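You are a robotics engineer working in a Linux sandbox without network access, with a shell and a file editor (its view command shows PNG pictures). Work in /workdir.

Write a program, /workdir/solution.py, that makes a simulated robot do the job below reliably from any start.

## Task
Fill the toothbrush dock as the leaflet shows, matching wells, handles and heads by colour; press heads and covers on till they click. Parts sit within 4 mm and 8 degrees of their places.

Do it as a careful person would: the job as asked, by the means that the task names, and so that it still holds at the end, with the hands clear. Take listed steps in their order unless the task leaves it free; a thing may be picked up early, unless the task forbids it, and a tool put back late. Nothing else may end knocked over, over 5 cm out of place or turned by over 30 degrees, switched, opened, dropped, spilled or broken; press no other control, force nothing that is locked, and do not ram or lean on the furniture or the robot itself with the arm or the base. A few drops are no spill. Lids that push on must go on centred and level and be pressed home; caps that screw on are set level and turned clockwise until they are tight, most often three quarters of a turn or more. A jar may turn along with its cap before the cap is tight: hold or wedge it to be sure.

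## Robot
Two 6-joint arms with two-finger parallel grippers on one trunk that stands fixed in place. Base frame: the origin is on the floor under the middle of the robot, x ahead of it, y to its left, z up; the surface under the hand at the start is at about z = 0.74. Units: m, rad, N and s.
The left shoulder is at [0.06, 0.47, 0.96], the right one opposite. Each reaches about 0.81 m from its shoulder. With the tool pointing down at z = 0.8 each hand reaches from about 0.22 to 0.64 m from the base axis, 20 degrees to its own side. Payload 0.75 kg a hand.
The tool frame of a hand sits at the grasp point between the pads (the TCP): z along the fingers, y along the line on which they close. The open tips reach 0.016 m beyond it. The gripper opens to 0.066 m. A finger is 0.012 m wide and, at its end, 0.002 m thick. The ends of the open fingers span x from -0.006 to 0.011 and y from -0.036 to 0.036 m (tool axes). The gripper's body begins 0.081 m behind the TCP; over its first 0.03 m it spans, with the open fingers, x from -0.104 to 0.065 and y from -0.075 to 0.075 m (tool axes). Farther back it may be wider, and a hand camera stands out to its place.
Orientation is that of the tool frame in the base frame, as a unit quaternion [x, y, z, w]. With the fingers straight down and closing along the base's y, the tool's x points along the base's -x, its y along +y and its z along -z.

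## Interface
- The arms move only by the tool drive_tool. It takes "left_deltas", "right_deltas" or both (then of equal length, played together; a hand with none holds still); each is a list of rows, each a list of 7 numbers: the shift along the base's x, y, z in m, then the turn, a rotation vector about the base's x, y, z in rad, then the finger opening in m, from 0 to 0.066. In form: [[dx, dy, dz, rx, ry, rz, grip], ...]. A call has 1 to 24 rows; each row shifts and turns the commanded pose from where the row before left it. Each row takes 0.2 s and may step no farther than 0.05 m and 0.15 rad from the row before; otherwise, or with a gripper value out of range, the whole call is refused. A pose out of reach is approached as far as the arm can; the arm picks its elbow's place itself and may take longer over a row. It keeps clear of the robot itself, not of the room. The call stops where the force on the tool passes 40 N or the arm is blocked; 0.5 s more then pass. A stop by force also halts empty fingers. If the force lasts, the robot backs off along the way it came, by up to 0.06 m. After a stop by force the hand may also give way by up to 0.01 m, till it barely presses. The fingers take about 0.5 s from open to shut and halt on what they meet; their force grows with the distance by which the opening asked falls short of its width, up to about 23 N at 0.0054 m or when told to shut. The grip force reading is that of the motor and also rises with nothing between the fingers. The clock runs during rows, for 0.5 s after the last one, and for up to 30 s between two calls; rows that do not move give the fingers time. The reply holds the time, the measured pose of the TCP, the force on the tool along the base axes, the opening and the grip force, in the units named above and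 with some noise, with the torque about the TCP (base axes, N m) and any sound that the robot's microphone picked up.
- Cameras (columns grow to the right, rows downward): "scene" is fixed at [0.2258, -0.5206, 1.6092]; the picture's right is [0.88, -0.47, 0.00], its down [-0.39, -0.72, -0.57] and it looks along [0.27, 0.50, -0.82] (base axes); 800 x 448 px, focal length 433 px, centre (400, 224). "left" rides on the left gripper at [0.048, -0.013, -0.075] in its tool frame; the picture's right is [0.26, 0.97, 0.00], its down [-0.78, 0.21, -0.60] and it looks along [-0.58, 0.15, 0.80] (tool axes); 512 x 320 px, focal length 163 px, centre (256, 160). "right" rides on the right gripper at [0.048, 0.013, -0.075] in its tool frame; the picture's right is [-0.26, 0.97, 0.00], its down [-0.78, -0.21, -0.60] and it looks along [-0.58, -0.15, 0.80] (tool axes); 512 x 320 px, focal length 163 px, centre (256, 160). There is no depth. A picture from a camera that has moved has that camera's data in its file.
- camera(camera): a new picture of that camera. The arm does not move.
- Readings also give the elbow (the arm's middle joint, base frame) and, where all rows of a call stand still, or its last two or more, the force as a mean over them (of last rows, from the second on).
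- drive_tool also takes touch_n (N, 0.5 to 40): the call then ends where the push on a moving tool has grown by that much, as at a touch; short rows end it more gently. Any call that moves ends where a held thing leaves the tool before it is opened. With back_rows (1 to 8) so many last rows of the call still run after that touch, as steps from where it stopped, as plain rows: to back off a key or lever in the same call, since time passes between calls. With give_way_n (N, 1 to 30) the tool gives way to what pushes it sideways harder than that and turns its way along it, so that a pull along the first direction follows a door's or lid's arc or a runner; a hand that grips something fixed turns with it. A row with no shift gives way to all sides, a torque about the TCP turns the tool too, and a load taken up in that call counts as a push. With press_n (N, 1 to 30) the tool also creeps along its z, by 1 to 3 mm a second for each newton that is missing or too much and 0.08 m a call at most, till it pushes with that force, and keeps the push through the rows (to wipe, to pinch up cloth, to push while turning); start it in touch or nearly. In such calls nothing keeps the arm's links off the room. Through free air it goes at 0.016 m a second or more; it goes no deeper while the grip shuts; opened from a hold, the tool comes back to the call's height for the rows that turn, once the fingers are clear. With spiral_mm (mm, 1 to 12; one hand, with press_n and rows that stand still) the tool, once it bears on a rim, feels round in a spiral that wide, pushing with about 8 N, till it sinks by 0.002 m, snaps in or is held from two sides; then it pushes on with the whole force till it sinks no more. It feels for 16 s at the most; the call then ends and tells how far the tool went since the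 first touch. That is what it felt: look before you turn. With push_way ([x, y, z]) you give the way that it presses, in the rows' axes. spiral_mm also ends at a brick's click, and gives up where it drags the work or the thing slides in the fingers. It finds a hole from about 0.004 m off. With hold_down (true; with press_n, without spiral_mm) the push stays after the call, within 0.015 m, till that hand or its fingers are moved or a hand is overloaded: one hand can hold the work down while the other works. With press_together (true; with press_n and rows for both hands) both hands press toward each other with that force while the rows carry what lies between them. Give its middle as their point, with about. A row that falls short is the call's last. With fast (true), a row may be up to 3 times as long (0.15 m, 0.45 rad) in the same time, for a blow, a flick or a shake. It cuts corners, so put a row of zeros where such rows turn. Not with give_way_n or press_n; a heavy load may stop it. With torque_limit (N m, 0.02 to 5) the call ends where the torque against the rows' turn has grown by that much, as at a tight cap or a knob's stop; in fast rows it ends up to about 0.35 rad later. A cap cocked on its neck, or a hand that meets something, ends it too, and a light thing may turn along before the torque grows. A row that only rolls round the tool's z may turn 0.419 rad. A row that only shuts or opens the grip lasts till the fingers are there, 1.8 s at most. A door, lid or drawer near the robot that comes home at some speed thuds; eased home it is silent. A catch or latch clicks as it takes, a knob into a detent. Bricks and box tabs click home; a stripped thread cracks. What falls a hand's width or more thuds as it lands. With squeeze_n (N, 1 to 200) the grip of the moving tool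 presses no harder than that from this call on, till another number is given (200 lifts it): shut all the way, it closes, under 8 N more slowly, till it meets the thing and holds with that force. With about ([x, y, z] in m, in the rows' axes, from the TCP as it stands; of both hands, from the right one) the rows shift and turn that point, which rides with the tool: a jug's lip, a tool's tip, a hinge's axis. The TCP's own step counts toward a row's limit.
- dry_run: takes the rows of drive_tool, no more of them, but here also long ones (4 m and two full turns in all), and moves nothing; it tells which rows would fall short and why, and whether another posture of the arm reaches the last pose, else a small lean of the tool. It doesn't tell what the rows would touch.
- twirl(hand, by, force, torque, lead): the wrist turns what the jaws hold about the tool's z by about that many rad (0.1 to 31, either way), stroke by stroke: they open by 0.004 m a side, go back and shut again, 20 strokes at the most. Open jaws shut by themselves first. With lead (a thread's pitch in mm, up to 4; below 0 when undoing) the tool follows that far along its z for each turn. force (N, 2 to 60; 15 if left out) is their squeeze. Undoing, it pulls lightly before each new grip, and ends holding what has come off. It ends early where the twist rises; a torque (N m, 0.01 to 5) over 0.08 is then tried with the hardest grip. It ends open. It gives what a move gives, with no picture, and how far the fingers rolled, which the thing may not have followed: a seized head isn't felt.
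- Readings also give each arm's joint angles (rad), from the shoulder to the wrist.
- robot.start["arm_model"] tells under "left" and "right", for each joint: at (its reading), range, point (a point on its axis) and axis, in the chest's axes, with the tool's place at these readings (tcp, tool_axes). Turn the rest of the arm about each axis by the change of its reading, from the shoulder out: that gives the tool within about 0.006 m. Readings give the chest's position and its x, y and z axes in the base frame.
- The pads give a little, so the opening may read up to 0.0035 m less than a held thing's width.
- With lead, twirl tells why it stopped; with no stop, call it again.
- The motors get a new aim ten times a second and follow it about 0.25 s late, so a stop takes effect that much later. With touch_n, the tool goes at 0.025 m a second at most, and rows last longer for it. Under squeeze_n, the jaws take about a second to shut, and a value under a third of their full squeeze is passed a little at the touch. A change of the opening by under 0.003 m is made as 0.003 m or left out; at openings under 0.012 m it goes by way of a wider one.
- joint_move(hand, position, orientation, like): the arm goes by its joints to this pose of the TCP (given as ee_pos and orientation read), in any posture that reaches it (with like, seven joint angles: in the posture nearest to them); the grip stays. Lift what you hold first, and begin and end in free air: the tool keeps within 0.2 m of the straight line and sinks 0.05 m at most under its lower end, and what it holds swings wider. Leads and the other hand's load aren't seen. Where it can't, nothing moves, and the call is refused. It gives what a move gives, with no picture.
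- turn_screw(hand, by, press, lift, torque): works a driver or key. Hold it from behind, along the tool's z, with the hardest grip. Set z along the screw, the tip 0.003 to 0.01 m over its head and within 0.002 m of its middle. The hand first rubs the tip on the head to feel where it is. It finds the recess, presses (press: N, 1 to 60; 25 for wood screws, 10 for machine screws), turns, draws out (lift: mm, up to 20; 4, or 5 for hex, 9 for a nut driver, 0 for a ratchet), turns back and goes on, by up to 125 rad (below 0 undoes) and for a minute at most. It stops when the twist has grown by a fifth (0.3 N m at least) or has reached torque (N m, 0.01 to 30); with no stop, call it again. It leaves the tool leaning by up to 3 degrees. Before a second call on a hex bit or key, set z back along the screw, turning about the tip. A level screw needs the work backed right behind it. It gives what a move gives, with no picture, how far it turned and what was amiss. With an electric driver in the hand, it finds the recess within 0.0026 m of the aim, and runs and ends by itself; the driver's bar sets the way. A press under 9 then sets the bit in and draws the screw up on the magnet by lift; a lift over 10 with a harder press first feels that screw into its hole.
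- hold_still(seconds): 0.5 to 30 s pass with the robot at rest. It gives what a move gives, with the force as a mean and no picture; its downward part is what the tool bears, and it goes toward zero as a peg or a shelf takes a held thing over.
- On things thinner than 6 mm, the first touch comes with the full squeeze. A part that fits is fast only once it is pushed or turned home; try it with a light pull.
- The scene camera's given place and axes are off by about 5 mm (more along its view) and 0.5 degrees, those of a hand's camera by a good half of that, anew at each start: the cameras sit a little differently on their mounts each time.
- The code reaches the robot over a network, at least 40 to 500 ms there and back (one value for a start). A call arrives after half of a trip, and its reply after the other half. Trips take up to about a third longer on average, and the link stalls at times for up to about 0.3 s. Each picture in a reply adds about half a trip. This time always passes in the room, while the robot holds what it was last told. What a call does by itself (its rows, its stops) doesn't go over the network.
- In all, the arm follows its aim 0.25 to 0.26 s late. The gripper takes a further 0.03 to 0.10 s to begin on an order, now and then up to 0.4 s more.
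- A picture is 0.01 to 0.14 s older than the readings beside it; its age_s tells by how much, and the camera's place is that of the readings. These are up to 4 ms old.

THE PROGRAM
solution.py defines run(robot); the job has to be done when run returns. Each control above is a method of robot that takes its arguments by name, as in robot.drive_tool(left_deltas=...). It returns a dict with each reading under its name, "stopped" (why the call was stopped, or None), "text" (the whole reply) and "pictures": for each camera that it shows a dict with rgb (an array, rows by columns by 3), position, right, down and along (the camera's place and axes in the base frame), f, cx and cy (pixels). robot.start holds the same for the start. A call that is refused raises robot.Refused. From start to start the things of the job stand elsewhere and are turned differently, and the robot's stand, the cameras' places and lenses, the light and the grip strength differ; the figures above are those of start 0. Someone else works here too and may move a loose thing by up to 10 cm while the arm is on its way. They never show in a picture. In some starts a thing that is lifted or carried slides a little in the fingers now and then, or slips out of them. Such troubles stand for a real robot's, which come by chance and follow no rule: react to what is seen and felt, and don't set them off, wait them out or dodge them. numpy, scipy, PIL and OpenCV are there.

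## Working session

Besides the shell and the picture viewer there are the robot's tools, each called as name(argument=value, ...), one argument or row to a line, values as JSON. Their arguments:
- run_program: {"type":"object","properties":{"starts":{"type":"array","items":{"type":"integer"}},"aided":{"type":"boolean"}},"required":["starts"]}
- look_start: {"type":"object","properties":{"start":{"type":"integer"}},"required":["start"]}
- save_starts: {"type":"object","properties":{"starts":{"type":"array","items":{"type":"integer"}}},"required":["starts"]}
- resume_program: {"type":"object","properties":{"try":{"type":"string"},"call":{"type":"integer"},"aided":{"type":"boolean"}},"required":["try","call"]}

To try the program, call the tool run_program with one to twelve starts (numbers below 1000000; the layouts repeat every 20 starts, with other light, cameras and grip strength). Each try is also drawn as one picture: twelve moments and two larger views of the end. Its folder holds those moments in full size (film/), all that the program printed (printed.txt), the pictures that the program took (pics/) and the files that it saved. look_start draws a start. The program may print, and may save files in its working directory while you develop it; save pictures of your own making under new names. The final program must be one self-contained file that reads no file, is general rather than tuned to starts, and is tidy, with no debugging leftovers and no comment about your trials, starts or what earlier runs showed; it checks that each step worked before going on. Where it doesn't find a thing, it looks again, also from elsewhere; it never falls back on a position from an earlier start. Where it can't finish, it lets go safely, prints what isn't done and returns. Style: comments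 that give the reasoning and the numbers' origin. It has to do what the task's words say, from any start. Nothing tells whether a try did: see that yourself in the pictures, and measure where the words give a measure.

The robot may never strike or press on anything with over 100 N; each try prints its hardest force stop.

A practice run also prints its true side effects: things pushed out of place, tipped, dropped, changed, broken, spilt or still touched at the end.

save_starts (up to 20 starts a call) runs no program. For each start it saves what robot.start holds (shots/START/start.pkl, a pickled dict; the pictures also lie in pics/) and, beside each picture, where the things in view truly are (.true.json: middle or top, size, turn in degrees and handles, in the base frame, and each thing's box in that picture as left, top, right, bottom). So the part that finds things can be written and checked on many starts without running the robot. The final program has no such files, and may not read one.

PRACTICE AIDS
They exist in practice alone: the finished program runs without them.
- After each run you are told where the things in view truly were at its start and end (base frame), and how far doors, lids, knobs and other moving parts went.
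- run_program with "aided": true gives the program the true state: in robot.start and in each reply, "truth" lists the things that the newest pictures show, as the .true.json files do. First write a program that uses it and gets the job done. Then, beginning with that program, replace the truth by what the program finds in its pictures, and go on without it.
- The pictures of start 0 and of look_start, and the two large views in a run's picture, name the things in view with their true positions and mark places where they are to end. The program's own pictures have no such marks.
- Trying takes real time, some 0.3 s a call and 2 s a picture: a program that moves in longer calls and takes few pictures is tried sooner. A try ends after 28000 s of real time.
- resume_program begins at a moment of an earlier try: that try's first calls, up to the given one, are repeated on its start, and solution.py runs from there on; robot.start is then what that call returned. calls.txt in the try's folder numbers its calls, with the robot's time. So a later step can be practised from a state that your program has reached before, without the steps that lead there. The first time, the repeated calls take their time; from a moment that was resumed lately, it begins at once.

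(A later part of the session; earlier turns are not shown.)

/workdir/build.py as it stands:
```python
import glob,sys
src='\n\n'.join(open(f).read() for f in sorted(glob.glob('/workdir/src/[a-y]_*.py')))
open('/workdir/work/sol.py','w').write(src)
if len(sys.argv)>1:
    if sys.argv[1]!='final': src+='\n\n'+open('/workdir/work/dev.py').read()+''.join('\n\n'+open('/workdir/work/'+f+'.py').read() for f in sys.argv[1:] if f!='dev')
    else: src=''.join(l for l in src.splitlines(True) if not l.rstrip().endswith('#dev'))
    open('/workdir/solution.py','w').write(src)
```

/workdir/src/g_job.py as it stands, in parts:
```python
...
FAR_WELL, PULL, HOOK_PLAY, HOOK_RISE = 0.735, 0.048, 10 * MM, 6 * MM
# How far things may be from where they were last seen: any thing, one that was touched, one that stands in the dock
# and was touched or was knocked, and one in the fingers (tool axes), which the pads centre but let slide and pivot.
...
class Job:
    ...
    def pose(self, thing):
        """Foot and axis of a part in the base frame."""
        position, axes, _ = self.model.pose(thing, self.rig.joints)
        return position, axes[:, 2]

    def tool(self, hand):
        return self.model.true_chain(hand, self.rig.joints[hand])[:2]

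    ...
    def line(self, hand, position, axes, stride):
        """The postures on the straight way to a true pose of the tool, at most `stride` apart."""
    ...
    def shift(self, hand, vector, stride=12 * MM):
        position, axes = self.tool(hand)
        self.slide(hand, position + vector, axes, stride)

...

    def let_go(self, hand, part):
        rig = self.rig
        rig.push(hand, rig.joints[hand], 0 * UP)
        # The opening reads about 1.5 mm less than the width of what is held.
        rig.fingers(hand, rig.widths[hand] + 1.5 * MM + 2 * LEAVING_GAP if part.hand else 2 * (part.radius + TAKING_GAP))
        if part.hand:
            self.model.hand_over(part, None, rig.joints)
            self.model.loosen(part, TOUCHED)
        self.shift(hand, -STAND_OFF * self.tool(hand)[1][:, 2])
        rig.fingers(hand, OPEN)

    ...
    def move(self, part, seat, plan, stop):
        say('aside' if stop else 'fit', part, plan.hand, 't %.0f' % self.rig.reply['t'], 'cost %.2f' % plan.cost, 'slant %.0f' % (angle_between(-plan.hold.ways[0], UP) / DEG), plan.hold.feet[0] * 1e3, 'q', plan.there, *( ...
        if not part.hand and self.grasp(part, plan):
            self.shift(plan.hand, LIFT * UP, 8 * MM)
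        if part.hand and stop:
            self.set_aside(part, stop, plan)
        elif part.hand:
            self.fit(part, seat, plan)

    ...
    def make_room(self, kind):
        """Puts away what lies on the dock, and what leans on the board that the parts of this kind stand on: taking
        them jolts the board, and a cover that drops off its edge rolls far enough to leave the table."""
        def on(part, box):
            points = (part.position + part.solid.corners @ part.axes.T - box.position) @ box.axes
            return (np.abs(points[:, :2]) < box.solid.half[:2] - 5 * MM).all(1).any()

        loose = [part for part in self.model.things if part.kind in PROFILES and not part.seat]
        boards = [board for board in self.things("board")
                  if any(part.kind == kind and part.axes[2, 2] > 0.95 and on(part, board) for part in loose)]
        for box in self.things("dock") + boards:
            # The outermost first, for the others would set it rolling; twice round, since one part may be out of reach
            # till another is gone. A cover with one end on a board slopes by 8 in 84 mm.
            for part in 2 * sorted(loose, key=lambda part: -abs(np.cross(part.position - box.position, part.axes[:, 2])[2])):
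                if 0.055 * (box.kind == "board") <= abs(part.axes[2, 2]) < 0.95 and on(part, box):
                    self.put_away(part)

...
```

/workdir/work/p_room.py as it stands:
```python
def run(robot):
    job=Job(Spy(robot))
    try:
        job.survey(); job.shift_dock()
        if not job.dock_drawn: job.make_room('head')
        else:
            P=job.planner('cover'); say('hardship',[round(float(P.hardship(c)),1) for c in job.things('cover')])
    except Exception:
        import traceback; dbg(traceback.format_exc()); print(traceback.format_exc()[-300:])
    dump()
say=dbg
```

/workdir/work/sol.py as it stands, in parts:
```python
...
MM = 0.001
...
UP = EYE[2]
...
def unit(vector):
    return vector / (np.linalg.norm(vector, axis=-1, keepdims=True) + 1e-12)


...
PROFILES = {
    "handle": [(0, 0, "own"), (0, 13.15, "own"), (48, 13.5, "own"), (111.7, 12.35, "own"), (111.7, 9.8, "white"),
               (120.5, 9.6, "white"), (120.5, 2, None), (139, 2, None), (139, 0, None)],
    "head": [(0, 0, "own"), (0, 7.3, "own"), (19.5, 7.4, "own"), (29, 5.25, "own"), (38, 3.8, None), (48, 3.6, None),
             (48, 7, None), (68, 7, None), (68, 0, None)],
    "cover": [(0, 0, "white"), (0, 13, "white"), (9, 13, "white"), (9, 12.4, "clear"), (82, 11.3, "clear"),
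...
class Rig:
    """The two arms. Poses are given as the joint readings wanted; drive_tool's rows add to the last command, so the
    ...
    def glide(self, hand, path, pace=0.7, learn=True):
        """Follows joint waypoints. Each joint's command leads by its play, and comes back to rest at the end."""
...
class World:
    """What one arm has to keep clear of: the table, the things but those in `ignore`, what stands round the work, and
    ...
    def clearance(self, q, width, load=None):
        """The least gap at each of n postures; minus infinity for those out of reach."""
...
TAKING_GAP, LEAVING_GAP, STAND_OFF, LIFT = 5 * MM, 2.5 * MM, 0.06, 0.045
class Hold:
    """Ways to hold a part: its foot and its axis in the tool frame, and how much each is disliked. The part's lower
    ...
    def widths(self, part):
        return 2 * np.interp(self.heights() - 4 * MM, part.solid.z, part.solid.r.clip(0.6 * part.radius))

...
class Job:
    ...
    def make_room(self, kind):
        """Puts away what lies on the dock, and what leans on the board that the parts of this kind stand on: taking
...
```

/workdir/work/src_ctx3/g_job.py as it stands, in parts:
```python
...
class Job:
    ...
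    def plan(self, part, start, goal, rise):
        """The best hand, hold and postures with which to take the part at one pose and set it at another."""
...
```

View /workdir/work/z.png

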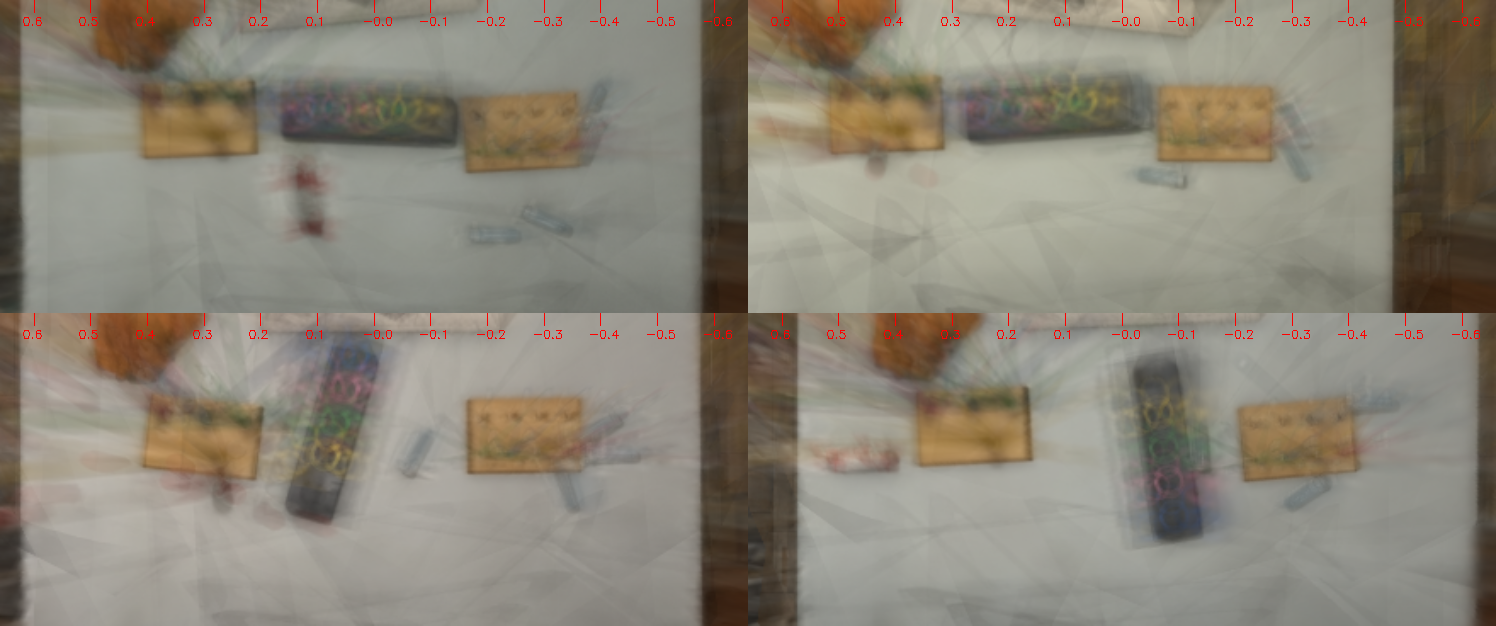

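```bash
cd /workdir && python3 - <<'E'
p='src/g_job.py'; s=open(p).read()
s=s.replace('''            self.shift(plan.hand, LIFT * UP, 8 * MM)
''','''            self.lift(part)
''')
s=s.replace('''    def let_go(self, hand, part):''','''    def lift(self, part):
        """A sloping part that rests against this one would drop and roll far. So this one is first drawn slowly
        aside, by the 2 cm that the other needs to come down from a board."""
        hand, (foot, way) = part.hand, self.pose(part)
        for other in self.model.things:
            if other.kind in PROFILES and not other.hand and SLOPING < abs(other.axes[2, 2]) < 0.5:
                spine = other.position + np.outer(np.linspace(0, other.length, 20), other.axes[:, 2]) - foot
                gap = min(np.outer(np.clip(spine @ way, 0, part.length), way) - spine, key=np.linalg.norm)
                if np.linalg.norm(gap) < part.radius + other.radius + 3 * MM:
                    position, axes = self.tool(hand)
                    path = self.line(hand, position + 0.02 * unit(gap * [1, 1, 0]) + 2 * MM * UP, axes, MM)
                    gaps = World(self.model, hand, ignore=[other]).clearance(path, self.rig.widths[hand], part)
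                    say('  ease', gap * 1e3, gaps[[0, -1]] * 1e3, gaps.min() * 1e3)  #dev
                    if gaps.min() > min(gaps[0] - MM, 0):
                        self.rig.glide(hand, path, learn=False)
                    break
        self.shift(hand, LIFT * UP, 8 * MM)

    def let_go(self, hand, part):''')
s=s.replace('''            # The outermost first, for the others would set it rolling; twice round, since one part may be out of reach
            # till another is gone. A cover with one end on a board slopes by 8 in 84 mm.
''','''            # The outermost first, for the others would set it rolling; twice round, since one part may be out of reach
            # till another is gone.
''').replace('0.055 * (box.kind == "board")','SLOPING * (box.kind == "board")')
s=s.replace('''# How far things may be from where''','''# A cover with one end on a board slopes by 8 in 84 mm; one that lies flat may seem to slope by a third of that.
SLOPING = 0.055
# How far things may be from where''')
open(p,'w').write(s)
E
python3 build.py p_room
```

```text
(no output)
```

run_program(
  starts=[8,28,48],
  aided=true,
)

```text
start 8: the program ran to its end; ended at 243 s after 93 calls; force stops 0; side effects: none; picture: runs/022_start8/film.png
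truly, at the start (base frame, m): toothbrush dock middle [0.581, 0.009, 0.758], turned -92.0 degrees; blue toothbrush handle middle [0.612, 0.305, 0.817], turned -88.0 degrees; pink toothbrush handle middle [0.609, 0.377, 0.817], turned -88.0 degrees; green toothbrush handle middle [0.615, 0.233, 0.817], turned -88.0 degrees; yellow toothbrush handle middle [0.547, 0.267, 0.817], turned -88.0 degrees; toothpaste pump middle [0.441, 0.111, 0.757], turned -80.0 degrees; blue brush head middle [0.522, -0.238, 0.782], turned -87.0 degrees; brush cover middle [0.602, -0.38, 0.756], turned -101.0 degrees; pink brush head middle [0.527, -0.338, 0.782], turned -87.0 degrees; brush cover middle [0.378, -0.215, 0.753], turned 180.0 degrees; green brush head middle [0.519, -0.188, 0.782], turned -87.0 degrees; brush cover middle [0.542, -0.378, 0.757], turned -27.0 degrees; yellow brush head middle [0.524, -0.288, 0.782], turned -87.0 degrees; brush cover middle [0.4, -0.306, 0.753], turned 157.0 degrees; brush head board middle [0.555, -0.261, 0.749], turned -87.0 degrees; handle board middle [0.579, 0.304, 0.744], turned -88.0 degrees
truly, at the end (base frame, m): toothbrush dock middle [0.581, 0.009, 0.758], turned -92.0 degrees; blue toothbrush handle middle [0.612, 0.305, 0.817], turned -88.0 degrees; pink toothbrush handle middle [0.609, 0.377, 0.817], turned -88.0 degrees; green toothbrush handle middle [0.615, 0.233, 0.817], turned -88.0 degrees; yellow toothbrush handle middle [0.547, 0.267, 0.817], turned -88.0 degrees; toothpaste pump middle [0.441, 0.111, 0.757], turned -80.0 degrees; blue brush head middle [0.522, -0.238, 0.782], turned -87.0 degrees; brush cover middle [0.33, 0.001, 0.752], turned -90.0 degrees; pink brush head middle [0.527, -0.338, 0.782], turned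 -87.0 degrees; brush cover middle [0.378, -0.215, 0.753], turned 180.0 degrees; green brush head middle [0.519, -0.188, 0.782], turned -87.0 degrees; brush cover middle [0.421, -0.06, 0.782], turned -97.0 degrees; yellow brush head middle [0.524, -0.288, 0.782], turned -87.0 degrees; brush cover middle [0.4, -0.306, 0.753], turned 157.0 degrees; handle board middle [0.579, 0.304, 0.744], turned -88.0 degrees; brush head board middle [0.555, -0.261, 0.749], turned -87.0 degrees

start 28: the program ran to its end; ended at 219 s after 94 calls; force stops 0; side effects: none; picture: runs/022_start28/film.png
truly, at the start (base frame, m): toothbrush dock middle [0.581, 0.009, 0.758], turned -92.0 degrees; blue toothbrush handle middle [0.612, 0.305, 0.817], turned -88.0 degrees; pink toothbrush handle middle [0.609, 0.377, 0.817], turned -88.0 degrees; green toothbrush handle middle [0.615, 0.233, 0.817], turned -88.0 degrees; yellow toothbrush handle middle [0.547, 0.266, 0.817], turned -88.0 degrees; toothpaste pump middle [0.441, 0.111, 0.757], turned -80.0 degrees; blue brush head middle [0.522, -0.238, 0.782], turned -87.0 degrees; brush cover middle [0.602, -0.381, 0.756], turned -101.0 degrees; pink brush head middle [0.527, -0.338, 0.782], turned -87.0 degrees; brush cover middle [0.378, -0.215, 0.753], turned 180.0 degrees; green brush head middle [0.519, -0.188, 0.782], turned -87.0 degrees; brush cover middle [0.541, -0.378, 0.757], turned -27.0 degrees; yellow brush head middle [0.524, -0.288, 0.782], turned -87.0 degrees; brush cover middle [0.4, -0.306, 0.753], turned 157.0 degrees; brush head board middle [0.555, -0.261, 0.749], turned -87.0 degrees; handle board middle [0.579, 0.304, 0.744], turned -88.0 degrees
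truly, at the end (base frame, m): toothbrush dock middle [0.581, 0.009, 0.758], turned -92.0 degrees; blue toothbrush handle middle [0.612, 0.305, 0.817], turned -88.0 degrees; pink toothbrush handle middle [0.609, 0.377, 0.817], turned -88.0 degrees; green toothbrush handle middle [0.615, 0.233, 0.817], turned -88.0 degrees; yellow toothbrush handle middle [0.547, 0.266, 0.817], turned -88.0 degrees; toothpaste pump middle [0.441, 0.111, 0.757], turned -80.0 degrees; blue brush head middle [0.521, -0.238, 0.782], turned -87.0 degrees; brush cover middle [0.329, 0.003, 0.752], turned -92.0 degrees; pink brush head middle [0.526, -0.338, 0.782], turned -87.0 degrees; brush cover middle [0.378, -0.215, 0.753], turned 180.0 degrees; green brush head middle [0.519, -0.188, 0.782], turned -87.0 degrees; brush cover middle [0.419, -0.06, 0.782], turned -88.0 degrees; yellow brush head middle [0.524, -0.288, 0.782], turned -87.0 degrees; brush cover middle [0.4, -0.306, 0.753], turned 157.0 degrees; handle board middle [0.579, 0.304, 0.744], turned -88.0 degrees; brush head board middle [0.555, -0.261, 0.749], turned -87.0 degrees

start 48: the program ran to its end; ended at 226 s after 92 calls; force stops 0; side effects: none; picture: runs/022_start48/film.png
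truly, at the start (base frame, m): toothbrush dock middle [0.581, 0.009, 0.758], turned -92.0 degrees; blue toothbrush handle middle [0.612, 0.305, 0.817], turned -88.0 degrees; pink toothbrush handle middle [0.609, 0.377, 0.817], turned -88.0 degrees; green toothbrush handle middle [0.615, 0.233, 0.817], turned -88.0 degrees; yellow toothbrush handle middle [0.547, 0.266, 0.817], turned -88.0 degrees; toothpaste pump middle [0.441, 0.111, 0.757], turned -80.0 degrees; blue brush head middle [0.522, -0.238, 0.782], turned -87.0 degrees; brush cover middle [0.602, -0.381, 0.756], turned -101.0 degrees; pink brush head middle [0.527, -0.338, 0.782], turned -87.0 degrees; brush cover middle [0.378, -0.215, 0.753], turned 180.0 degrees; green brush head middle [0.519, -0.188, 0.782], turned -87.0 degrees; brush cover middle [0.541, -0.378, 0.757], turned -27.0 degrees; yellow brush head middle [0.524, -0.288, 0.782], turned -87.0 degrees; brush cover middle [0.4, -0.306, 0.753], turned 157.0 degrees; brush head board middle [0.555, -0.261, 0.749], turned -87.0 degrees; handle board middle [0.579, 0.304, 0.744], turned -88.0 degrees
truly, at the end (base frame, m): toothbrush dock middle [0.581, 0.009, 0.758], turned -92.0 degrees; blue toothbrush handle middle [0.612, 0.305, 0.817], turned -88.0 degrees; pink toothbrush handle middle [0.609, 0.377, 0.817], turned -88.0 degrees; green toothbrush handle middle [0.615, 0.233, 0.817], turned -88.0 degrees; yellow toothbrush handle middle [0.547, 0.266, 0.817], turned -88.0 degrees; toothpaste pump middle [0.441, 0.111, 0.757], turned -80.0 degrees; blue brush head middle [0.522, -0.238, 0.782], turned -87.0 degrees; brush cover middle [0.331, 0.003, 0.752], turned -91.0 degrees; pink brush head middle [0.527, -0.338, 0.782],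 turned -87.0 degrees; brush cover middle [0.378, -0.215, 0.753], turned 180.0 degrees; green brush head middle [0.519, -0.188, 0.782], turned -87.0 degrees; brush cover middle [0.419, -0.06, 0.782], turned -87.0 degrees; yellow brush head middle [0.524, -0.288, 0.782], turned -87.0 degrees; brush cover middle [0.4, -0.306, 0.753], turned 157.0 degrees; handle board middle [0.579, 0.304, 0.744], turned -88.0 degrees; brush head board middle [0.555, -0.261, 0.749], turned -87.0 degrees
```

```bash
cd /workdir; grep -h "^aside\|look \|ease\|width\|!!\|vs truth" runs/022_start*/debug.txt | grep -v keys | cut -c1-200
```

```text
aside cover right t 80 cost 2.73 slant 70 [67.4  0.  31.8] q [ 0.9  0.7  2.1  0.  -0.8 -0. ] [420. -60. 740.] [0. 0. 1.]
  look cover [ 86 111] | low:
   vs truth cover [ 1.1 -1.6  0.8] tilt 83.0/84 [0.74, 0.775] hold 
  width 24.0
  ease [-12.4 -21.2  -4.2] [0.7 2.6] 0.7175988950944949
  look cover [ 77 100] | low:
   vs truth cover [ 0.1  0.8 -0.3] tilt 1.9/2 [0.786, 0.871] hold [67.5 -0.7 30.7]
  look cover [144 172] | low:
   vs truth cover [ 0.5  0.1 -1.8] tilt 0.9/0 [0.74, 0.824] hold 
aside cover right t 168 cost 3.57 slant 120 [ 69.   0. -26.] q [ 1.2  0.9  1.3 -0.7  0.8  1.6] [288.   0. 753.] [1. 0. 0.]
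  look cover [69 74] | low:
   vs truth cover [ 2.2 -1.6 -0.3] tilt 95.6/95 [0.736, 0.777] hold 
  width 24.6
  look cover [74 96] | low:
   vs truth cover [0.2 0.7 0.1] tilt 89.0/89 [0.783, 0.819] hold [ 69.7  -1.6 -27.7]
  look cover [158 168] | low:
   vs truth cover [-0.6  0.2 -0.2] tilt 88.9/90 [0.737, 0.768] hold 
aside cover right t 86 cost 2.75 slant 70 [67.9  0.  34.8] q [ 0.9  0.7  2.1  0.  -0.8 -0. ] [420. -60. 740.] [0. 0. 1.]
  look cover [104 124] | low:
   vs truth cover [ 0.9 -0.3  0.8] tilt 83.7/84 [0.74, 0.775] hold 
  width 24.4
  ease [-11.8 -22.6  -4. ] [0.3 2.6] 0.29922319996901825
  look cover [104 134] | low:
   vs truth cover [-0.8  1.3 -1.1] tilt 0.4/0 [0.786, 0.87] hold [66.4 -0.1 36.4]
  look cover [161 181] | low:
   vs truth cover [-1.4  1.1 -1.4] tilt 0.8/0 [0.74, 0.824] hold 
aside cover right t 172 cost 3.58 slant 120 [ 69.   0. -26.] q [ 1.2  0.9  1.3 -0.7  0.8  1.6] [288.   0. 753.] [1. 0. 0.]
  look cover [ 92 104] | low:
   vs truth cover [-0.4  0.6  0. ] tilt 95.1/95 [0.736, 0.777] hold 
  width 24.2
  look cover [ 91 114] | low:
   vs truth cover [-2.6  1.2 -0.1] tilt 84.2/84 [0.775, 0.816] hold [ 72.4   0.3 -19.9]
  look cover [167 172] | low:
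   vs truth cover [-2.1  0.9  0.3] tilt 89.4/90 [0.737, 0.768] hold 
aside cover right t 91 cost 2.68 slant 70 [67.9  0.  34.8] q [ 0.9  0.7  2.1  0.  -0.8 -0. ] [420. -60. 740.] [0. 0. 1.]
  look cover [ 95 122] | low:
   vs truth cover [0.8 0.3 0. ] tilt 83.2/84 [0.74, 0.775] hold 
  width 24.6
  ease [-11.1 -21.4  -4.2] [0.4 2.5] 0.39456954123950894
  look cover [130 164] | low:
   vs truth cover [-0.7  0.8 -1.3] tilt 1.2/1 [0.785, 0.87] hold [67.3  0.3 32.4]
  look cover [159 177] | low:
   vs truth cover [-0.8  0.9 -1.5] tilt 0.5/0 [0.74, 0.824] hold 
aside cover right t 182 cost 3.45 slant 120 [ 69.   0. -26.] q [ 1.2  0.9  1.3 -0.7  0.8  1.6] [288.   0. 753.] [1. 0. 0.]
  look cover [122 126] | low:
   vs truth cover [ 0.5  0.1 -0.2] tilt 95.6/95 [0.736, 0.777] hold 
  width 24.2
  look cover [ 90 126] | low:
   vs truth cover [ 0.6  1.2 -1.3] tilt 90.4/90 [0.783, 0.815] hold [ 68.3   0.3 -26.4]
  look cover [178 189] | low:
   vs truth cover [-1.8  1.   0.1] tilt 88.6/90 [0.737, 0.768] hold 
```

```bash
cd /workdir
python3 build.py p_all
```

```text
(no output)
```

run_program(
  starts=[33,23,8,45,47,21,42,34,40,44,46,31],
  aided=true,
)

```text
start 33: the program ran to its end; ended at 1092 s after 592 calls; force stops 0; side effects: none; picture: runs/023_start33/film.png
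truly, at the start (base frame, m): toothbrush dock middle [0.584, 0.091, 0.758], turned -15.0 degrees; blue toothbrush handle middle [0.606, 0.367, 0.817], turned -90.0 degrees; pink toothbrush handle middle [0.606, 0.439, 0.817], turned -90.0 degrees; green toothbrush handle middle [0.606, 0.295, 0.817], turned -90.0 degrees; yellow toothbrush handle middle [0.54, 0.331, 0.817], turned -90.0 degrees; toothpaste pump middle [0.481, 0.262, 0.803], turned -17.0 degrees; blue brush head middle [0.537, -0.193, 0.782], turned -91.0 degrees; brush cover middle [0.599, -0.093, 0.753], turned 173.0 degrees; pink brush head middle [0.534, -0.293, 0.782], turned -91.0 degrees; brush cover middle [0.581, -0.354, 0.753], turned -141.0 degrees; green brush head middle [0.538, -0.143, 0.782], turned -91.0 degrees; brush cover middle [0.628, -0.242, 0.761], turned 5.0 degrees; yellow brush head middle [0.535, -0.243, 0.782], turned -91.0 degrees; brush cover middle [0.534, -0.35, 0.753], turned -148.0 degrees; brush head board middle [0.568, -0.219, 0.749], turned -91.0 degrees
truly, at the end (base frame, m): toothbrush dock middle [0.547, 0.079, 0.758], turned -7.0 degrees; blue toothbrush handle middle [0.432, 0.093, 0.821], turned -131.0 degrees; pink toothbrush handle middle [0.487, 0.086, 0.821], turned -109.0 degrees; green toothbrush handle middle [0.542, 0.078, 0.821], turned -115.0 degrees; yellow toothbrush handle middle [0.597, 0.072, 0.821], turned -47.0 degrees; toothpaste pump middle [0.658, 0.066, 0.815], turned -59.0 degrees; blue brush head middle [0.432, 0.093, 0.907], turned -121.0 degrees; brush cover middle [0.432, 0.093, 0.906], turned -116.0 degrees; pink brush head middle [0.487, 0.086, 0.907], turned -26.0 degrees; brush cover middle [0.487, 0.086, 0.906],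 turned -108.0 degrees; green brush head middle [0.542, 0.078, 0.907], turned -42.0 degrees; brush cover middle [0.542, 0.078, 0.906], turned -111.0 degrees; yellow brush head middle [0.597, 0.072, 0.907], turned -56.0 degrees; brush cover middle [0.597, 0.072, 0.906], turned -82.0 degrees
the dock is filled

start 23: the program ran to its end; ended at 1654 s after 771 calls; force stops 0; side effects: none; picture: runs/023_start23/film.png
truly, at the start (base frame, m): toothbrush dock middle [0.589, 0.123, 0.758], turned -86.0 degrees; blue toothbrush handle middle [0.618, 0.415, 0.817], turned -88.0 degrees; pink toothbrush handle middle [0.615, 0.487, 0.817], turned -88.0 degrees; green toothbrush handle middle [0.621, 0.343, 0.817], turned -88.0 degrees; yellow toothbrush handle middle [0.554, 0.376, 0.817], turned -88.0 degrees; toothpaste pump middle [0.523, 0.428, 0.811], turned 90.0 degrees; blue brush head middle [0.538, -0.14, 0.782], turned -90.0 degrees; brush cover middle [0.477, -0.068, 0.753], turned 82.0 degrees; pink brush head middle [0.538, -0.24, 0.782], turned -90.0 degrees; brush cover middle [0.571, -0.304, 0.753], turned 30.0 degrees; green brush head middle [0.538, -0.09, 0.782], turned -90.0 degrees; brush cover middle [0.513, -0.301, 0.753], turned 28.0 degrees; yellow brush head middle [0.538, -0.19, 0.782], turned -90.0 degrees; brush cover middle [0.607, -0.04, 0.752], turned 93.0 degrees; brush head board middle [0.57, -0.165, 0.749], turned -90.0 degrees
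truly, at the end (base frame, m): toothbrush dock middle [0.585, 0.138, 0.758], turned -85.0 degrees; blue toothbrush handle middle [0.574, 0.252, 0.821], turned -110.0 degrees; pink toothbrush handle middle [0.58, 0.197, 0.821], turned -105.0 degrees; green toothbrush handle middle [0.585, 0.142, 0.821], turned -125.0 degrees; yellow toothbrush handle middle [0.59, 0.088, 0.821], turned -180.0 degrees; toothpaste pump middle [0.595, 0.025, 0.815], turned 90.0 degrees; blue brush head middle [0.574, 0.252, 0.907], turned -58.0 degrees; brush cover middle [0.59, 0.088, 0.906], turned -125.0 degrees; pink brush head middle [0.58, 0.197, 0.907], turned -55.0 degrees; brush cover middle [0.585, 0.142, 0.906], turned -42.0 degrees; green brush head middle [0.585, 0.142, 0.907], turned 13.0 degrees; brush cover middle [0.58, 0.197, 0.906], turned -88.0 degrees; yellow brush head middle [0.59, 0.088, 0.907], turned -55.0 degrees; brush cover middle [0.574, 0.252, 0.906], turned 19.0 degrees; handle board middle [0.585, 0.413, 0.744], turned -88.0 degrees
the dock is filled

start 8: the program ran to its end; ended at 1427 s after 688 calls; force stops 0; side effects: none; picture: runs/023_start8/film.png
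truly, at the start (base frame, m): toothbrush dock middle [0.581, 0.009, 0.758], turned -92.0 degrees; blue toothbrush handle middle [0.612, 0.305, 0.817], turned -88.0 degrees; pink toothbrush handle middle [0.609, 0.377, 0.817], turned -88.0 degrees; green toothbrush handle middle [0.615, 0.233, 0.817], turned -88.0 degrees; yellow toothbrush handle middle [0.547, 0.267, 0.817], turned -88.0 degrees; toothpaste pump middle [0.441, 0.111, 0.757], turned -80.0 degrees; blue brush head middle [0.522, -0.238, 0.782], turned -87.0 degrees; brush cover middle [0.602, -0.38, 0.756], turned -101.0 degrees; pink brush head middle [0.527, -0.338, 0.782], turned -87.0 degrees; brush cover middle [0.378, -0.215, 0.753], turned 180.0 degrees; green brush head middle [0.519, -0.188, 0.782], turned -87.0 degrees; brush cover middle [0.542, -0.378, 0.757], turned -27.0 degrees; yellow brush head middle [0.524, -0.288, 0.782], turned -87.0 degrees; brush cover middle [0.4, -0.306, 0.753], turned 157.0 degrees; brush head board middle [0.555, -0.261, 0.749], turned -87.0 degrees; handle board middle [0.579, 0.304, 0.744], turned -88.0 degrees
truly, at the end (base frame, m): toothbrush dock middle [0.581, 0.009, 0.758], turned -92.0 degrees; blue toothbrush handle middle [0.585, 0.125, 0.821], turned -112.0 degrees; pink toothbrush handle middle [0.584, 0.07, 0.821], turned -101.0 degrees; green toothbrush handle middle [0.581, 0.016, 0.821], turned -162.0 degrees; yellow toothbrush handle middle [0.578, -0.04, 0.821], turned -87.0 degrees; toothpaste pump middle [0.576, -0.102, 0.815], turned -20.0 degrees; blue brush head middle [0.585, 0.125, 0.907], turned 25.0 degrees; brush cover middle [0.584, 0.07, 0.906], turned 166.0 degrees; pink brush head middle [0.584, 0.07, 0.907], turned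 -75.0 degrees; brush cover middle [0.585, 0.125, 0.906], turned 37.0 degrees; green brush head middle [0.581, 0.016, 0.907], turned -41.0 degrees; brush cover middle [0.581, 0.016, 0.906], turned -115.0 degrees; yellow brush head middle [0.578, -0.04, 0.907], turned 12.0 degrees; brush cover middle [0.578, -0.04, 0.906], turned -89.0 degrees
the dock is filled

start 45: the program ran to its end; ended at 1465 s after 798 calls; force stops 0; side effects: none; picture: runs/023_start45/film.png
truly, at the start (base frame, m): toothbrush dock middle [0.572, 0.071, 0.758], turned 163.0 degrees; blue toothbrush handle middle [0.6, 0.292, 0.817], turned -97.0 degrees; pink toothbrush handle middle [0.608, 0.364, 0.817], turned -97.0 degrees; green toothbrush handle middle [0.591, 0.221, 0.817], turned -97.0 degrees; yellow toothbrush handle middle [0.53, 0.264, 0.817], turned -97.0 degrees; toothpaste pump middle [0.478, 0.264, 0.803], turned 147.0 degrees; blue brush head middle [0.533, -0.243, 0.782], turned -90.0 degrees; brush cover middle [0.537, -0.08, 0.753], turned -118.0 degrees; pink brush head middle [0.534, -0.343, 0.782], turned -90.0 degrees; brush cover middle [0.531, -0.423, 0.753], turned 2.0 degrees; green brush head middle [0.533, -0.193, 0.782], turned -90.0 degrees; brush cover middle [0.574, -0.395, 0.757], turned -150.0 degrees; yellow brush head middle [0.534, -0.293, 0.782], turned -90.0 degrees; brush cover middle [0.476, -0.336, 0.758], turned 99.0 degrees; brush head board middle [0.566, -0.267, 0.749], turned -90.0 degrees; handle board middle [0.567, 0.296, 0.744], turned -97.0 degrees
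truly, at the end (base frame, m): toothbrush dock middle [0.538, 0.059, 0.758], turned 171.0 degrees; blue toothbrush handle middle [0.653, 0.04, 0.821], turned -54.0 degrees; pink toothbrush handle middle [0.598, 0.05, 0.821], turned -91.0 degrees; green toothbrush handle middle [0.543, 0.059, 0.821], turned -131.0 degrees; yellow toothbrush handle middle [0.488, 0.067, 0.821], turned -130.0 degrees; toothpaste pump middle [0.428, 0.078, 0.815], turned 110.0 degrees; blue brush head middle [0.653, 0.04, 0.907], turned -53.0 degrees; brush cover middle [0.488, 0.067, 0.906], turned -59.0 degrees; pink brush head middle [0.598, 0.05, 0.907], turned -51.0 degrees; brush cover middle [0.543, 0.059, 0.906], turned 131.0 degrees; green brush head middle [0.543, 0.059, 0.907], turned -27.0 degrees; brush cover middle [0.653, 0.04, 0.906], turned 125.0 degrees; yellow brush head middle [0.488, 0.067, 0.907], turned -120.0 degrees; brush cover middle [0.598, 0.05, 0.906], turned 49.0 degrees
looking again, since the cover does not go in
the dock is filled

start 47: the program ran to its end; ended at 1202 s after 554 calls; force stops 0; side effects: none; picture: runs/023_start47/film.png
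truly, at the start (base frame, m): toothbrush dock middle [0.518, 0.088, 0.758], turned 126.0 degrees; blue toothbrush handle middle [0.55, 0.359, 0.817], turned -96.0 degrees; pink toothbrush handle middle [0.557, 0.431, 0.817], turned -96.0 degrees; green toothbrush handle middle [0.543, 0.288, 0.817], turned -96.0 degrees; toothpaste pump middle [0.376, 0.435, 0.757], turned -94.0 degrees; blue brush head middle [0.491, -0.194, 0.782], turned -85.0 degrees; brush cover middle [0.57, -0.268, 0.761], turned 61.0 degrees; pink brush head middle [0.499, -0.294, 0.782], turned -85.0 degrees; brush cover middle [0.384, -0.36, 0.753], turned -135.0 degrees; green brush head middle [0.487, -0.144, 0.782], turned -85.0 degrees; brush cover middle [0.513, -0.363, 0.753], turned -34.0 degrees; yellow brush head middle [0.495, -0.244, 0.782], turned -85.0 degrees; brush cover middle [0.591, -0.4, 0.753], turned 116.0 degrees; brush head board middle [0.525, -0.216, 0.749], turned -85.0 degrees; handle board middle [0.517, 0.363, 0.744], turned -96.0 degrees
truly, at the end (base frame, m): toothbrush dock middle [0.518, 0.088, 0.758], turned 126.0 degrees; blue toothbrush handle middle [0.586, -0.005, 0.821], turned -54.0 degrees; pink toothbrush handle middle [0.554, 0.04, 0.821], turned -151.0 degrees; green toothbrush handle middle [0.52, 0.084, 0.821], turned -130.0 degrees; yellow toothbrush handle middle [0.488, 0.129, 0.821], turned -116.0 degrees; toothpaste pump middle [0.452, 0.178, 0.815], turned 51.0 degrees; blue brush head middle [0.586, -0.005, 0.907], turned -71.0 degrees; brush cover middle [0.586, -0.005, 0.906], turned -116.0 degrees; pink brush head middle [0.554, 0.04, 0.907], turned -94.0 degrees; brush cover middle [0.554, 0.04, 0.906], turned 150.0 degrees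; green brush head middle [0.52, 0.084, 0.907], turned -83.0 degrees; brush cover middle [0.52, 0.084, 0.906], turned 110.0 degrees; yellow brush head middle [0.488, 0.129, 0.907], turned -76.0 degrees; brush cover middle [0.488, 0.129, 0.906], turned -124.0 degrees; handle board middle [0.517, 0.363, 0.744], turned -96.0 degrees
the dock is filled

start 21: the program ran to its end; ended at 1191 s after 574 calls; force stops 0; side effects: none; picture: runs/023_start21/film.png
truly, at the start (base frame, m): toothbrush dock middle [0.514, 0.008, 0.758], turned 37.0 degrees; blue toothbrush handle middle [0.551, 0.297, 0.817], turned -86.0 degrees; pink toothbrush handle middle [0.546, 0.368, 0.817], turned -86.0 degrees; green toothbrush handle middle [0.556, 0.225, 0.817], turned -86.0 degrees; yellow toothbrush handle middle [0.488, 0.256, 0.817], turned -86.0 degrees; toothpaste pump middle [0.489, 0.349, 0.811], turned -50.0 degrees; blue brush head middle [0.487, -0.241, 0.782], turned -87.0 degrees; brush cover middle [0.411, -0.33, 0.753], turned -154.0 degrees; pink brush head middle [0.492, -0.341, 0.782], turned -87.0 degrees; brush cover middle [0.557, -0.421, 0.753], turned 71.0 degrees; green brush head middle [0.485, -0.191, 0.782], turned -87.0 degrees; brush cover middle [0.446, -0.452, 0.753], turned -121.0 degrees; yellow brush head middle [0.49, -0.291, 0.782], turned -87.0 degrees; brush cover middle [0.341, -0.228, 0.753], turned -156.0 degrees; brush head board middle [0.52, -0.265, 0.749], turned -87.0 degrees
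truly, at the end (base frame, m): toothbrush dock middle [0.514, 0.008, 0.758], turned 37.0 degrees; blue toothbrush handle middle [0.422, -0.061, 0.821], turned -145.0 degrees; pink toothbrush handle middle [0.467, -0.027, 0.821], turned -68.0 degrees; green toothbrush handle middle [0.511, 0.006, 0.821], turned -47.0 degrees; yellow toothbrush handle middle [0.553, 0.039, 0.821], turned -112.0 degrees; toothpaste pump middle [0.603, 0.076, 0.815], turned -89.0 degrees; blue brush head middle [0.422, -0.061, 0.907], turned -93.0 degrees; brush cover middle [0.511, 0.006, 0.906], turned 144.0 degrees; pink brush head middle [0.467, -0.027, 0.907], turned -92.0 degrees; brush cover middle [0.467, -0.027, 0.906], turned 86.0 degrees; green brush head middle [0.511, 0.006, 0.907], turned -37.0 degrees; brush cover middle [0.553, 0.039, 0.906], turned -146.0 degrees; yellow brush head middle [0.553, 0.039, 0.907], turned -77.0 degrees; brush cover middle [0.422, -0.061, 0.906], turned 63.0 degrees; handle board middle [0.518, 0.294, 0.744], turned -86.0 degrees
the dock is filled

start 42: the program ran to its end; ended at 1179 s after 661 calls; force stops 0; side effects: none; picture: runs/023_start42/film.png
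truly, at the start (base frame, m): toothbrush dock middle [0.491, 0.147, 0.758], turned -169.0 degrees; blue toothbrush handle middle [0.555, 0.37, 0.817], turned -93.0 degrees; pink toothbrush handle middle [0.558, 0.442, 0.817], turned -93.0 degrees; green toothbrush handle middle [0.552, 0.299, 0.817], turned -93.0 degrees; yellow toothbrush handle middle [0.487, 0.338, 0.817], turned -93.0 degrees; toothpaste pump middle [0.49, 0.429, 0.811], turned -116.0 degrees; blue brush head middle [0.5, -0.182, 0.782], turned -84.0 degrees; brush cover middle [0.43, -0.161, 0.753], turned -145.0 degrees; pink brush head middle [0.511, -0.281, 0.782], turned -84.0 degrees; brush cover middle [0.47, -0.346, 0.753], turned 96.0 degrees; green brush head middle [0.495, -0.132, 0.782], turned -84.0 degrees; brush cover middle [0.531, -0.38, 0.753], turned 49.0 degrees; yellow brush head middle [0.506, -0.231, 0.782], turned -84.0 degrees; brush cover middle [0.428, -0.238, 0.753], turned -167.0 degrees; brush head board middle [0.535, -0.203, 0.749], turned -84.0 degrees; handle board middle [0.522, 0.372, 0.744], turned -93.0 degrees
truly, at the end (base frame, m): toothbrush dock middle [0.491, 0.147, 0.758], turned -169.0 degrees; blue toothbrush handle middle [0.604, 0.17, 0.821], turned -117.0 degrees; pink toothbrush handle middle [0.549, 0.159, 0.821], turned -160.0 degrees; green toothbrush handle middle [0.496, 0.147, 0.821], turned -133.0 degrees; yellow toothbrush handle middle [0.443, 0.137, 0.821], turned -115.0 degrees; toothpaste pump middle [0.381, 0.124, 0.815], turned -161.0 degrees; blue brush head middle [0.604, 0.17, 0.907], turned -95.0 degrees; brush cover middle [0.604, 0.17, 0.906], turned 83.0 degrees; pink brush head middle [0.549, 0.159, 0.907], turned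 -86.0 degrees; brush cover middle [0.443, 0.137, 0.906], turned -126.0 degrees; green brush head middle [0.496, 0.148, 0.907], turned -29.0 degrees; brush cover middle [0.549, 0.159, 0.906], turned 24.0 degrees; yellow brush head middle [0.443, 0.137, 0.907], turned -41.0 degrees; brush cover middle [0.496, 0.147, 0.906], turned -12.0 degrees; handle board middle [0.522, 0.372, 0.744], turned -93.0 degrees
the dock is filled

start 34: the program ran to its end; ended at 1213 s after 595 calls; force stops 0; side effects: none; picture: runs/023_start34/film.png
truly, at the start (base frame, m): toothbrush dock middle [0.494, 0.015, 0.758], turned -35.0 degrees; blue toothbrush handle middle [0.565, 0.32, 0.817], turned -94.0 degrees; pink toothbrush handle middle [0.571, 0.392, 0.817], turned -94.0 degrees; green toothbrush handle middle [0.56, 0.249, 0.817], turned -94.0 degrees; yellow toothbrush handle middle [0.497, 0.289, 0.817], turned -94.0 degrees; toothpaste pump middle [0.51, 0.413, 0.811], turned 113.0 degrees; blue brush head middle [0.491, -0.22, 0.782], turned -99.0 degrees; brush cover middle [0.562, -0.18, 0.79], turned -99.0 degrees; pink brush head middle [0.475, -0.318, 0.782], turned -99.0 degrees; brush cover middle [0.554, -0.23, 0.79], turned -99.0 degrees; green brush head middle [0.499, -0.17, 0.782], turned -99.0 degrees; brush cover middle [0.346, -0.164, 0.753], turned 153.0 degrees; yellow brush head middle [0.483, -0.269, 0.782], turned -99.0 degrees; brush cover middle [0.393, -0.081, 0.753], turned 124.0 degrees; brush head board middle [0.519, -0.249, 0.749], turned -99.0 degrees; handle board middle [0.532, 0.323, 0.744], turned -94.0 degrees
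truly, at the end (base frame, m): toothbrush dock middle [0.494, 0.015, 0.758], turned -35.0 degrees; blue toothbrush handle middle [0.4, 0.08, 0.821], turned -129.0 degrees; pink toothbrush handle middle [0.444, 0.05, 0.821], turned -140.0 degrees; green toothbrush handle middle [0.489, 0.017, 0.821], turned -140.0 degrees; yellow toothbrush handle middle [0.535, -0.013, 0.821], turned 152.0 degrees; toothpaste pump middle [0.585, -0.049, 0.815], turned 110.0 degrees; blue brush head middle [0.4, 0.08, 0.907], turned -25.0 degrees; brush cover middle [0.535, -0.013, 0.906], turned -37.0 degrees; pink brush head middle [0.444, 0.05, 0.907], turned -89.0 degrees; brush cover middle [0.444, 0.05, 0.906], turned -1.0 degrees; green brush head middle [0.489, 0.017, 0.907], turned -24.0 degrees; brush cover middle [0.4, 0.08, 0.906], turned 53.0 degrees; yellow brush head middle [0.535, -0.013, 0.907], turned -135.0 degrees; brush cover middle [0.489, 0.017, 0.906], turned 153.0 degrees; handle board middle [0.532, 0.323, 0.744], turned -94.0 degrees
looking again, since the yellow head is not where it was
looking again, since the pump is not home
the dock is filled

start 40: the program ran to its end; ended at 1439 s after 630 calls; force stops 0; side effects: none; picture: runs/023_start40/film.png
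truly, at the start (base frame, m): toothbrush dock middle [0.539, 0.015, 0.758], turned -27.0 degrees; blue toothbrush handle middle [0.549, 0.307, 0.817], turned -89.0 degrees; pink toothbrush handle middle [0.548, 0.379, 0.817], turned -89.0 degrees; green toothbrush handle middle [0.55, 0.235, 0.817], turned -89.0 degrees; yellow toothbrush handle middle [0.484, 0.27, 0.817], turned -89.0 degrees; toothpaste pump middle [0.507, 0.124, 0.774], turned 88.0 degrees; blue brush head middle [0.488, -0.24, 0.782], turned -90.0 degrees; brush cover middle [0.428, -0.368, 0.753], turned 179.0 degrees; pink brush head middle [0.488, -0.34, 0.782], turned -90.0 degrees; brush cover middle [0.496, -0.149, 0.758], turned 162.0 degrees; green brush head middle [0.487, -0.19, 0.782], turned -90.0 degrees; brush cover middle [0.521, -0.231, 0.761], turned -171.0 degrees; yellow brush head middle [0.488, -0.29, 0.782], turned -90.0 degrees; brush cover middle [0.433, -0.141, 0.753], turned 20.0 degrees; brush head board middle [0.52, -0.265, 0.749], turned -90.0 degrees
truly, at the end (base frame, m): toothbrush dock middle [0.539, 0.016, 0.758], turned -27.0 degrees; blue toothbrush handle middle [0.437, 0.069, 0.821], turned -117.0 degrees; pink toothbrush handle middle [0.485, 0.043, 0.821], turned -125.0 degrees; green toothbrush handle middle [0.536, 0.018, 0.821], turned -134.0 degrees; yellow toothbrush handle middle [0.584, -0.006, 0.821], turned -120.0 degrees; toothpaste pump middle [0.639, -0.035, 0.815], turned 61.0 degrees; blue brush head middle [0.437, 0.069, 0.907], turned -1.0 degrees; brush cover middle [0.584, -0.006, 0.906], turned -44.0 degrees; pink brush head middle [0.485, 0.043, 0.907], turned -85.0 degrees; brush cover middle [0.437, 0.069, 0.906], turned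 50.0 degrees; green brush head middle [0.536, 0.018, 0.907], turned -25.0 degrees; brush cover middle [0.485, 0.043, 0.906], turned -175.0 degrees; yellow brush head middle [0.584, -0.006, 0.907], turned -87.0 degrees; brush cover middle [0.536, 0.018, 0.906], turned -135.0 degrees; handle board middle [0.516, 0.306, 0.744], turned -89.0 degrees
looking again, since the right arm fell short: stopped in row 4 (right hand): the held thing left the tool; the commanded pose is now the measured one
the dock is filled

start 44: the program ran to its end; ended at 1188 s after 636 calls; force stops 0; side effects: none; picture: runs/023_start44/film.png
truly, at the start (base frame, m): toothbrush dock middle [0.513, 0.062, 0.758], turned -157.0 degrees; blue toothbrush handle middle [0.564, 0.339, 0.817], turned -98.0 degrees; pink toothbrush handle middle [0.575, 0.411, 0.817], turned -98.0 degrees; green toothbrush handle middle [0.554, 0.268, 0.817], turned -98.0 degrees; yellow toothbrush handle middle [0.494, 0.313, 0.817], turned -98.0 degrees; toothpaste pump middle [0.575, 0.516, 0.757], turned -11.0 degrees; blue brush head middle [0.488, -0.19, 0.782], turned -90.0 degrees; brush cover middle [0.524, -0.053, 0.753], turned -94.0 degrees; pink brush head middle [0.488, -0.29, 0.782], turned -90.0 degrees; brush cover middle [0.474, -0.359, 0.753], turned -96.0 degrees; green brush head middle [0.488, -0.14, 0.782], turned -90.0 degrees; brush cover middle [0.552, -0.24, 0.79], turned -90.0 degrees; yellow brush head middle [0.488, -0.24, 0.782], turned -90.0 degrees; brush cover middle [0.529, -0.345, 0.757], turned -156.0 degrees; brush head board middle [0.52, -0.215, 0.749], turned -90.0 degrees
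truly, at the end (base frame, m): toothbrush dock middle [0.513, 0.062, 0.758], turned -157.0 degrees; blue toothbrush handle middle [0.619, 0.108, 0.821], turned -43.0 degrees; pink toothbrush handle middle [0.569, 0.087, 0.821], turned -122.0 degrees; green toothbrush handle middle [0.518, 0.064, 0.821], turned -128.0 degrees; yellow toothbrush handle middle [0.467, 0.044, 0.821], turned -117.0 degrees; toothpaste pump middle [0.41, 0.02, 0.815], turned -110.0 degrees; blue brush head middle [0.619, 0.108, 0.907], turned -95.0 degrees; brush cover middle [0.467, 0.044, 0.906], turned 2.0 degrees; pink brush head middle [0.569, 0.087, 0.907], turned -49.0 degrees; brush cover middle [0.518, 0.064, 0.906], turned -133.0 degrees; green brush head middle [0.518, 0.064, 0.907], turned -38.0 degrees; brush cover middle [0.569, 0.087, 0.906], turned -55.0 degrees; yellow brush head middle [0.467, 0.044, 0.907], turned -111.0 degrees; brush cover middle [0.619, 0.108, 0.906], turned -133.0 degrees; handle board middle [0.532, 0.344, 0.744], turned -98.0 degrees
looking again, since the cover is not where it was
the dock is filled

start 46: the program ran to its end; ended at 1311 s after 705 calls; force stops 0; side effects: none; picture: runs/023_start46/film.png
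truly, at the start (base frame, m): toothbrush dock middle [0.547, 0.049, 0.758], turned -141.0 degrees; blue toothbrush handle middle [0.542, 0.356, 0.817], turned -90.0 degrees; pink toothbrush handle middle [0.542, 0.428, 0.817], turned -90.0 degrees; green toothbrush handle middle [0.542, 0.284, 0.817], turned -90.0 degrees; yellow toothbrush handle middle [0.476, 0.32, 0.817], turned -90.0 degrees; toothpaste pump middle [0.455, 0.536, 0.757], turned -179.0 degrees; blue brush head middle [0.488, -0.19, 0.782], turned -90.0 degrees; brush cover middle [0.467, -0.33, 0.758], turned -141.0 degrees; pink brush head middle [0.488, -0.29, 0.782], turned -90.0 degrees; brush cover middle [0.528, -0.221, 0.76], turned 8.0 degrees; green brush head middle [0.488, -0.14, 0.782], turned -90.0 degrees; brush cover middle [0.425, -0.334, 0.753], turned 105.0 degrees; yellow brush head middle [0.488, -0.24, 0.782], turned -90.0 degrees; brush cover middle [0.527, -0.332, 0.759], turned -87.0 degrees; brush head board middle [0.52, -0.215, 0.749], turned -90.0 degrees; handle board middle [0.509, 0.356, 0.744], turned -90.0 degrees
truly, at the end (base frame, m): toothbrush dock middle [0.547, 0.049, 0.758], turned -141.0 degrees; blue toothbrush handle middle [0.637, 0.122, 0.821], turned -45.0 degrees; pink toothbrush handle middle [0.593, 0.087, 0.821], turned -24.0 degrees; green toothbrush handle middle [0.551, 0.053, 0.821], turned -177.0 degrees; yellow toothbrush handle middle [0.508, 0.018, 0.821], turned -139.0 degrees; toothpaste pump middle [0.459, -0.022, 0.815], turned 128.0 degrees; blue brush head middle [0.488, -0.19, 0.782], turned -90.0 degrees; brush cover middle [0.355, -0.121, 0.782], turned -68.0 degrees; pink brush head middle [0.488, -0.289, 0.782], turned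 -90.0 degrees; brush cover middle [0.528, -0.221, 0.761], turned 8.0 degrees; green brush head middle [0.318, -0.237, 0.774], turned -35.0 degrees; brush cover middle [0.425, -0.334, 0.753], turned 105.0 degrees; yellow brush head middle [0.488, -0.24, 0.782], turned -90.0 degrees; brush cover middle [0.336, 0.063, 0.752], turned 88.0 degrees; handle board middle [0.509, 0.356, 0.744], turned -90.0 degrees
looking again, since the blue head is not where it was
looking again, since the blue head is not where it was
looking again, since the green head does not go in
looking again, since the green head does not go in
looking again, since the green head does not go in
not done: 4 x head, 4 x cover

start 31: the program ran to its end; ended at 1239 s after 708 calls; force stops 0; side effects: none; picture: runs/023_start31/film.png
truly, at the start (base frame, m): toothbrush dock middle [0.528, 0.075, 0.758], turned -111.0 degrees; blue toothbrush handle middle [0.569, 0.37, 0.817], turned -85.0 degrees; pink toothbrush handle middle [0.562, 0.442, 0.817], turned -85.0 degrees; green toothbrush handle middle [0.576, 0.298, 0.817], turned -85.0 degrees; yellow toothbrush handle middle [0.507, 0.328, 0.817], turned -85.0 degrees; toothpaste pump middle [0.432, 0.464, 0.803], turned -48.0 degrees; blue brush head middle [0.488, -0.19, 0.782], turned -90.0 degrees; brush cover middle [0.357, -0.279, 0.753], turned 160.0 degrees; pink brush head middle [0.488, -0.29, 0.782], turned -90.0 degrees; brush cover middle [0.422, -0.164, 0.757], turned -118.0 degrees; green brush head middle [0.488, -0.14, 0.782], turned -90.0 degrees; brush cover middle [0.574, -0.339, 0.757], turned -40.0 degrees; yellow brush head middle [0.488, -0.24, 0.782], turned -90.0 degrees; brush cover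 middle [0.573, -0.202, 0.76], turned -174.0 degrees; brush head board middle [0.52, -0.215, 0.749], turned -90.0 degrees; handle board middle [0.536, 0.367, 0.744], turned -85.0 degrees
truly, at the end (base frame, m): toothbrush dock middle [0.528, 0.075, 0.758], turned -111.0 degrees; blue toothbrush handle middle [0.571, 0.182, 0.821], turned -126.0 degrees; pink toothbrush handle middle [0.55, 0.13, 0.821], turned -126.0 degrees; green toothbrush handle middle [0.529, 0.079, 0.821], turned -126.0 degrees; yellow toothbrush handle middle [0.51, 0.029, 0.821], turned -78.0 degrees; toothpaste pump middle [0.487, -0.029, 0.815], turned -85.0 degrees; blue brush head middle [0.571, 0.182, 0.907], turned -98.0 degrees; brush cover middle [0.51, 0.029, 0.906], turned -117.0 degrees; pink brush head middle [0.55, 0.13, 0.907], turned -84.0 degrees; brush cover middle [0.55, 0.13, 0.906], turned -82.0 degrees; green brush head middle [0.529, 0.079, 0.907], turned -51.0 degrees; brush cover middle [0.529, 0.079, 0.906], turned -59.0 degrees; yellow brush head middle [0.51, 0.029, 0.907], turned -19.0 degrees; brush cover middle [0.571, 0.182, 0.906], turned -29.0 degrees; handle board middle [0.536, 0.367, 0.744], turned -85.0 degrees
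the dock is filled
```

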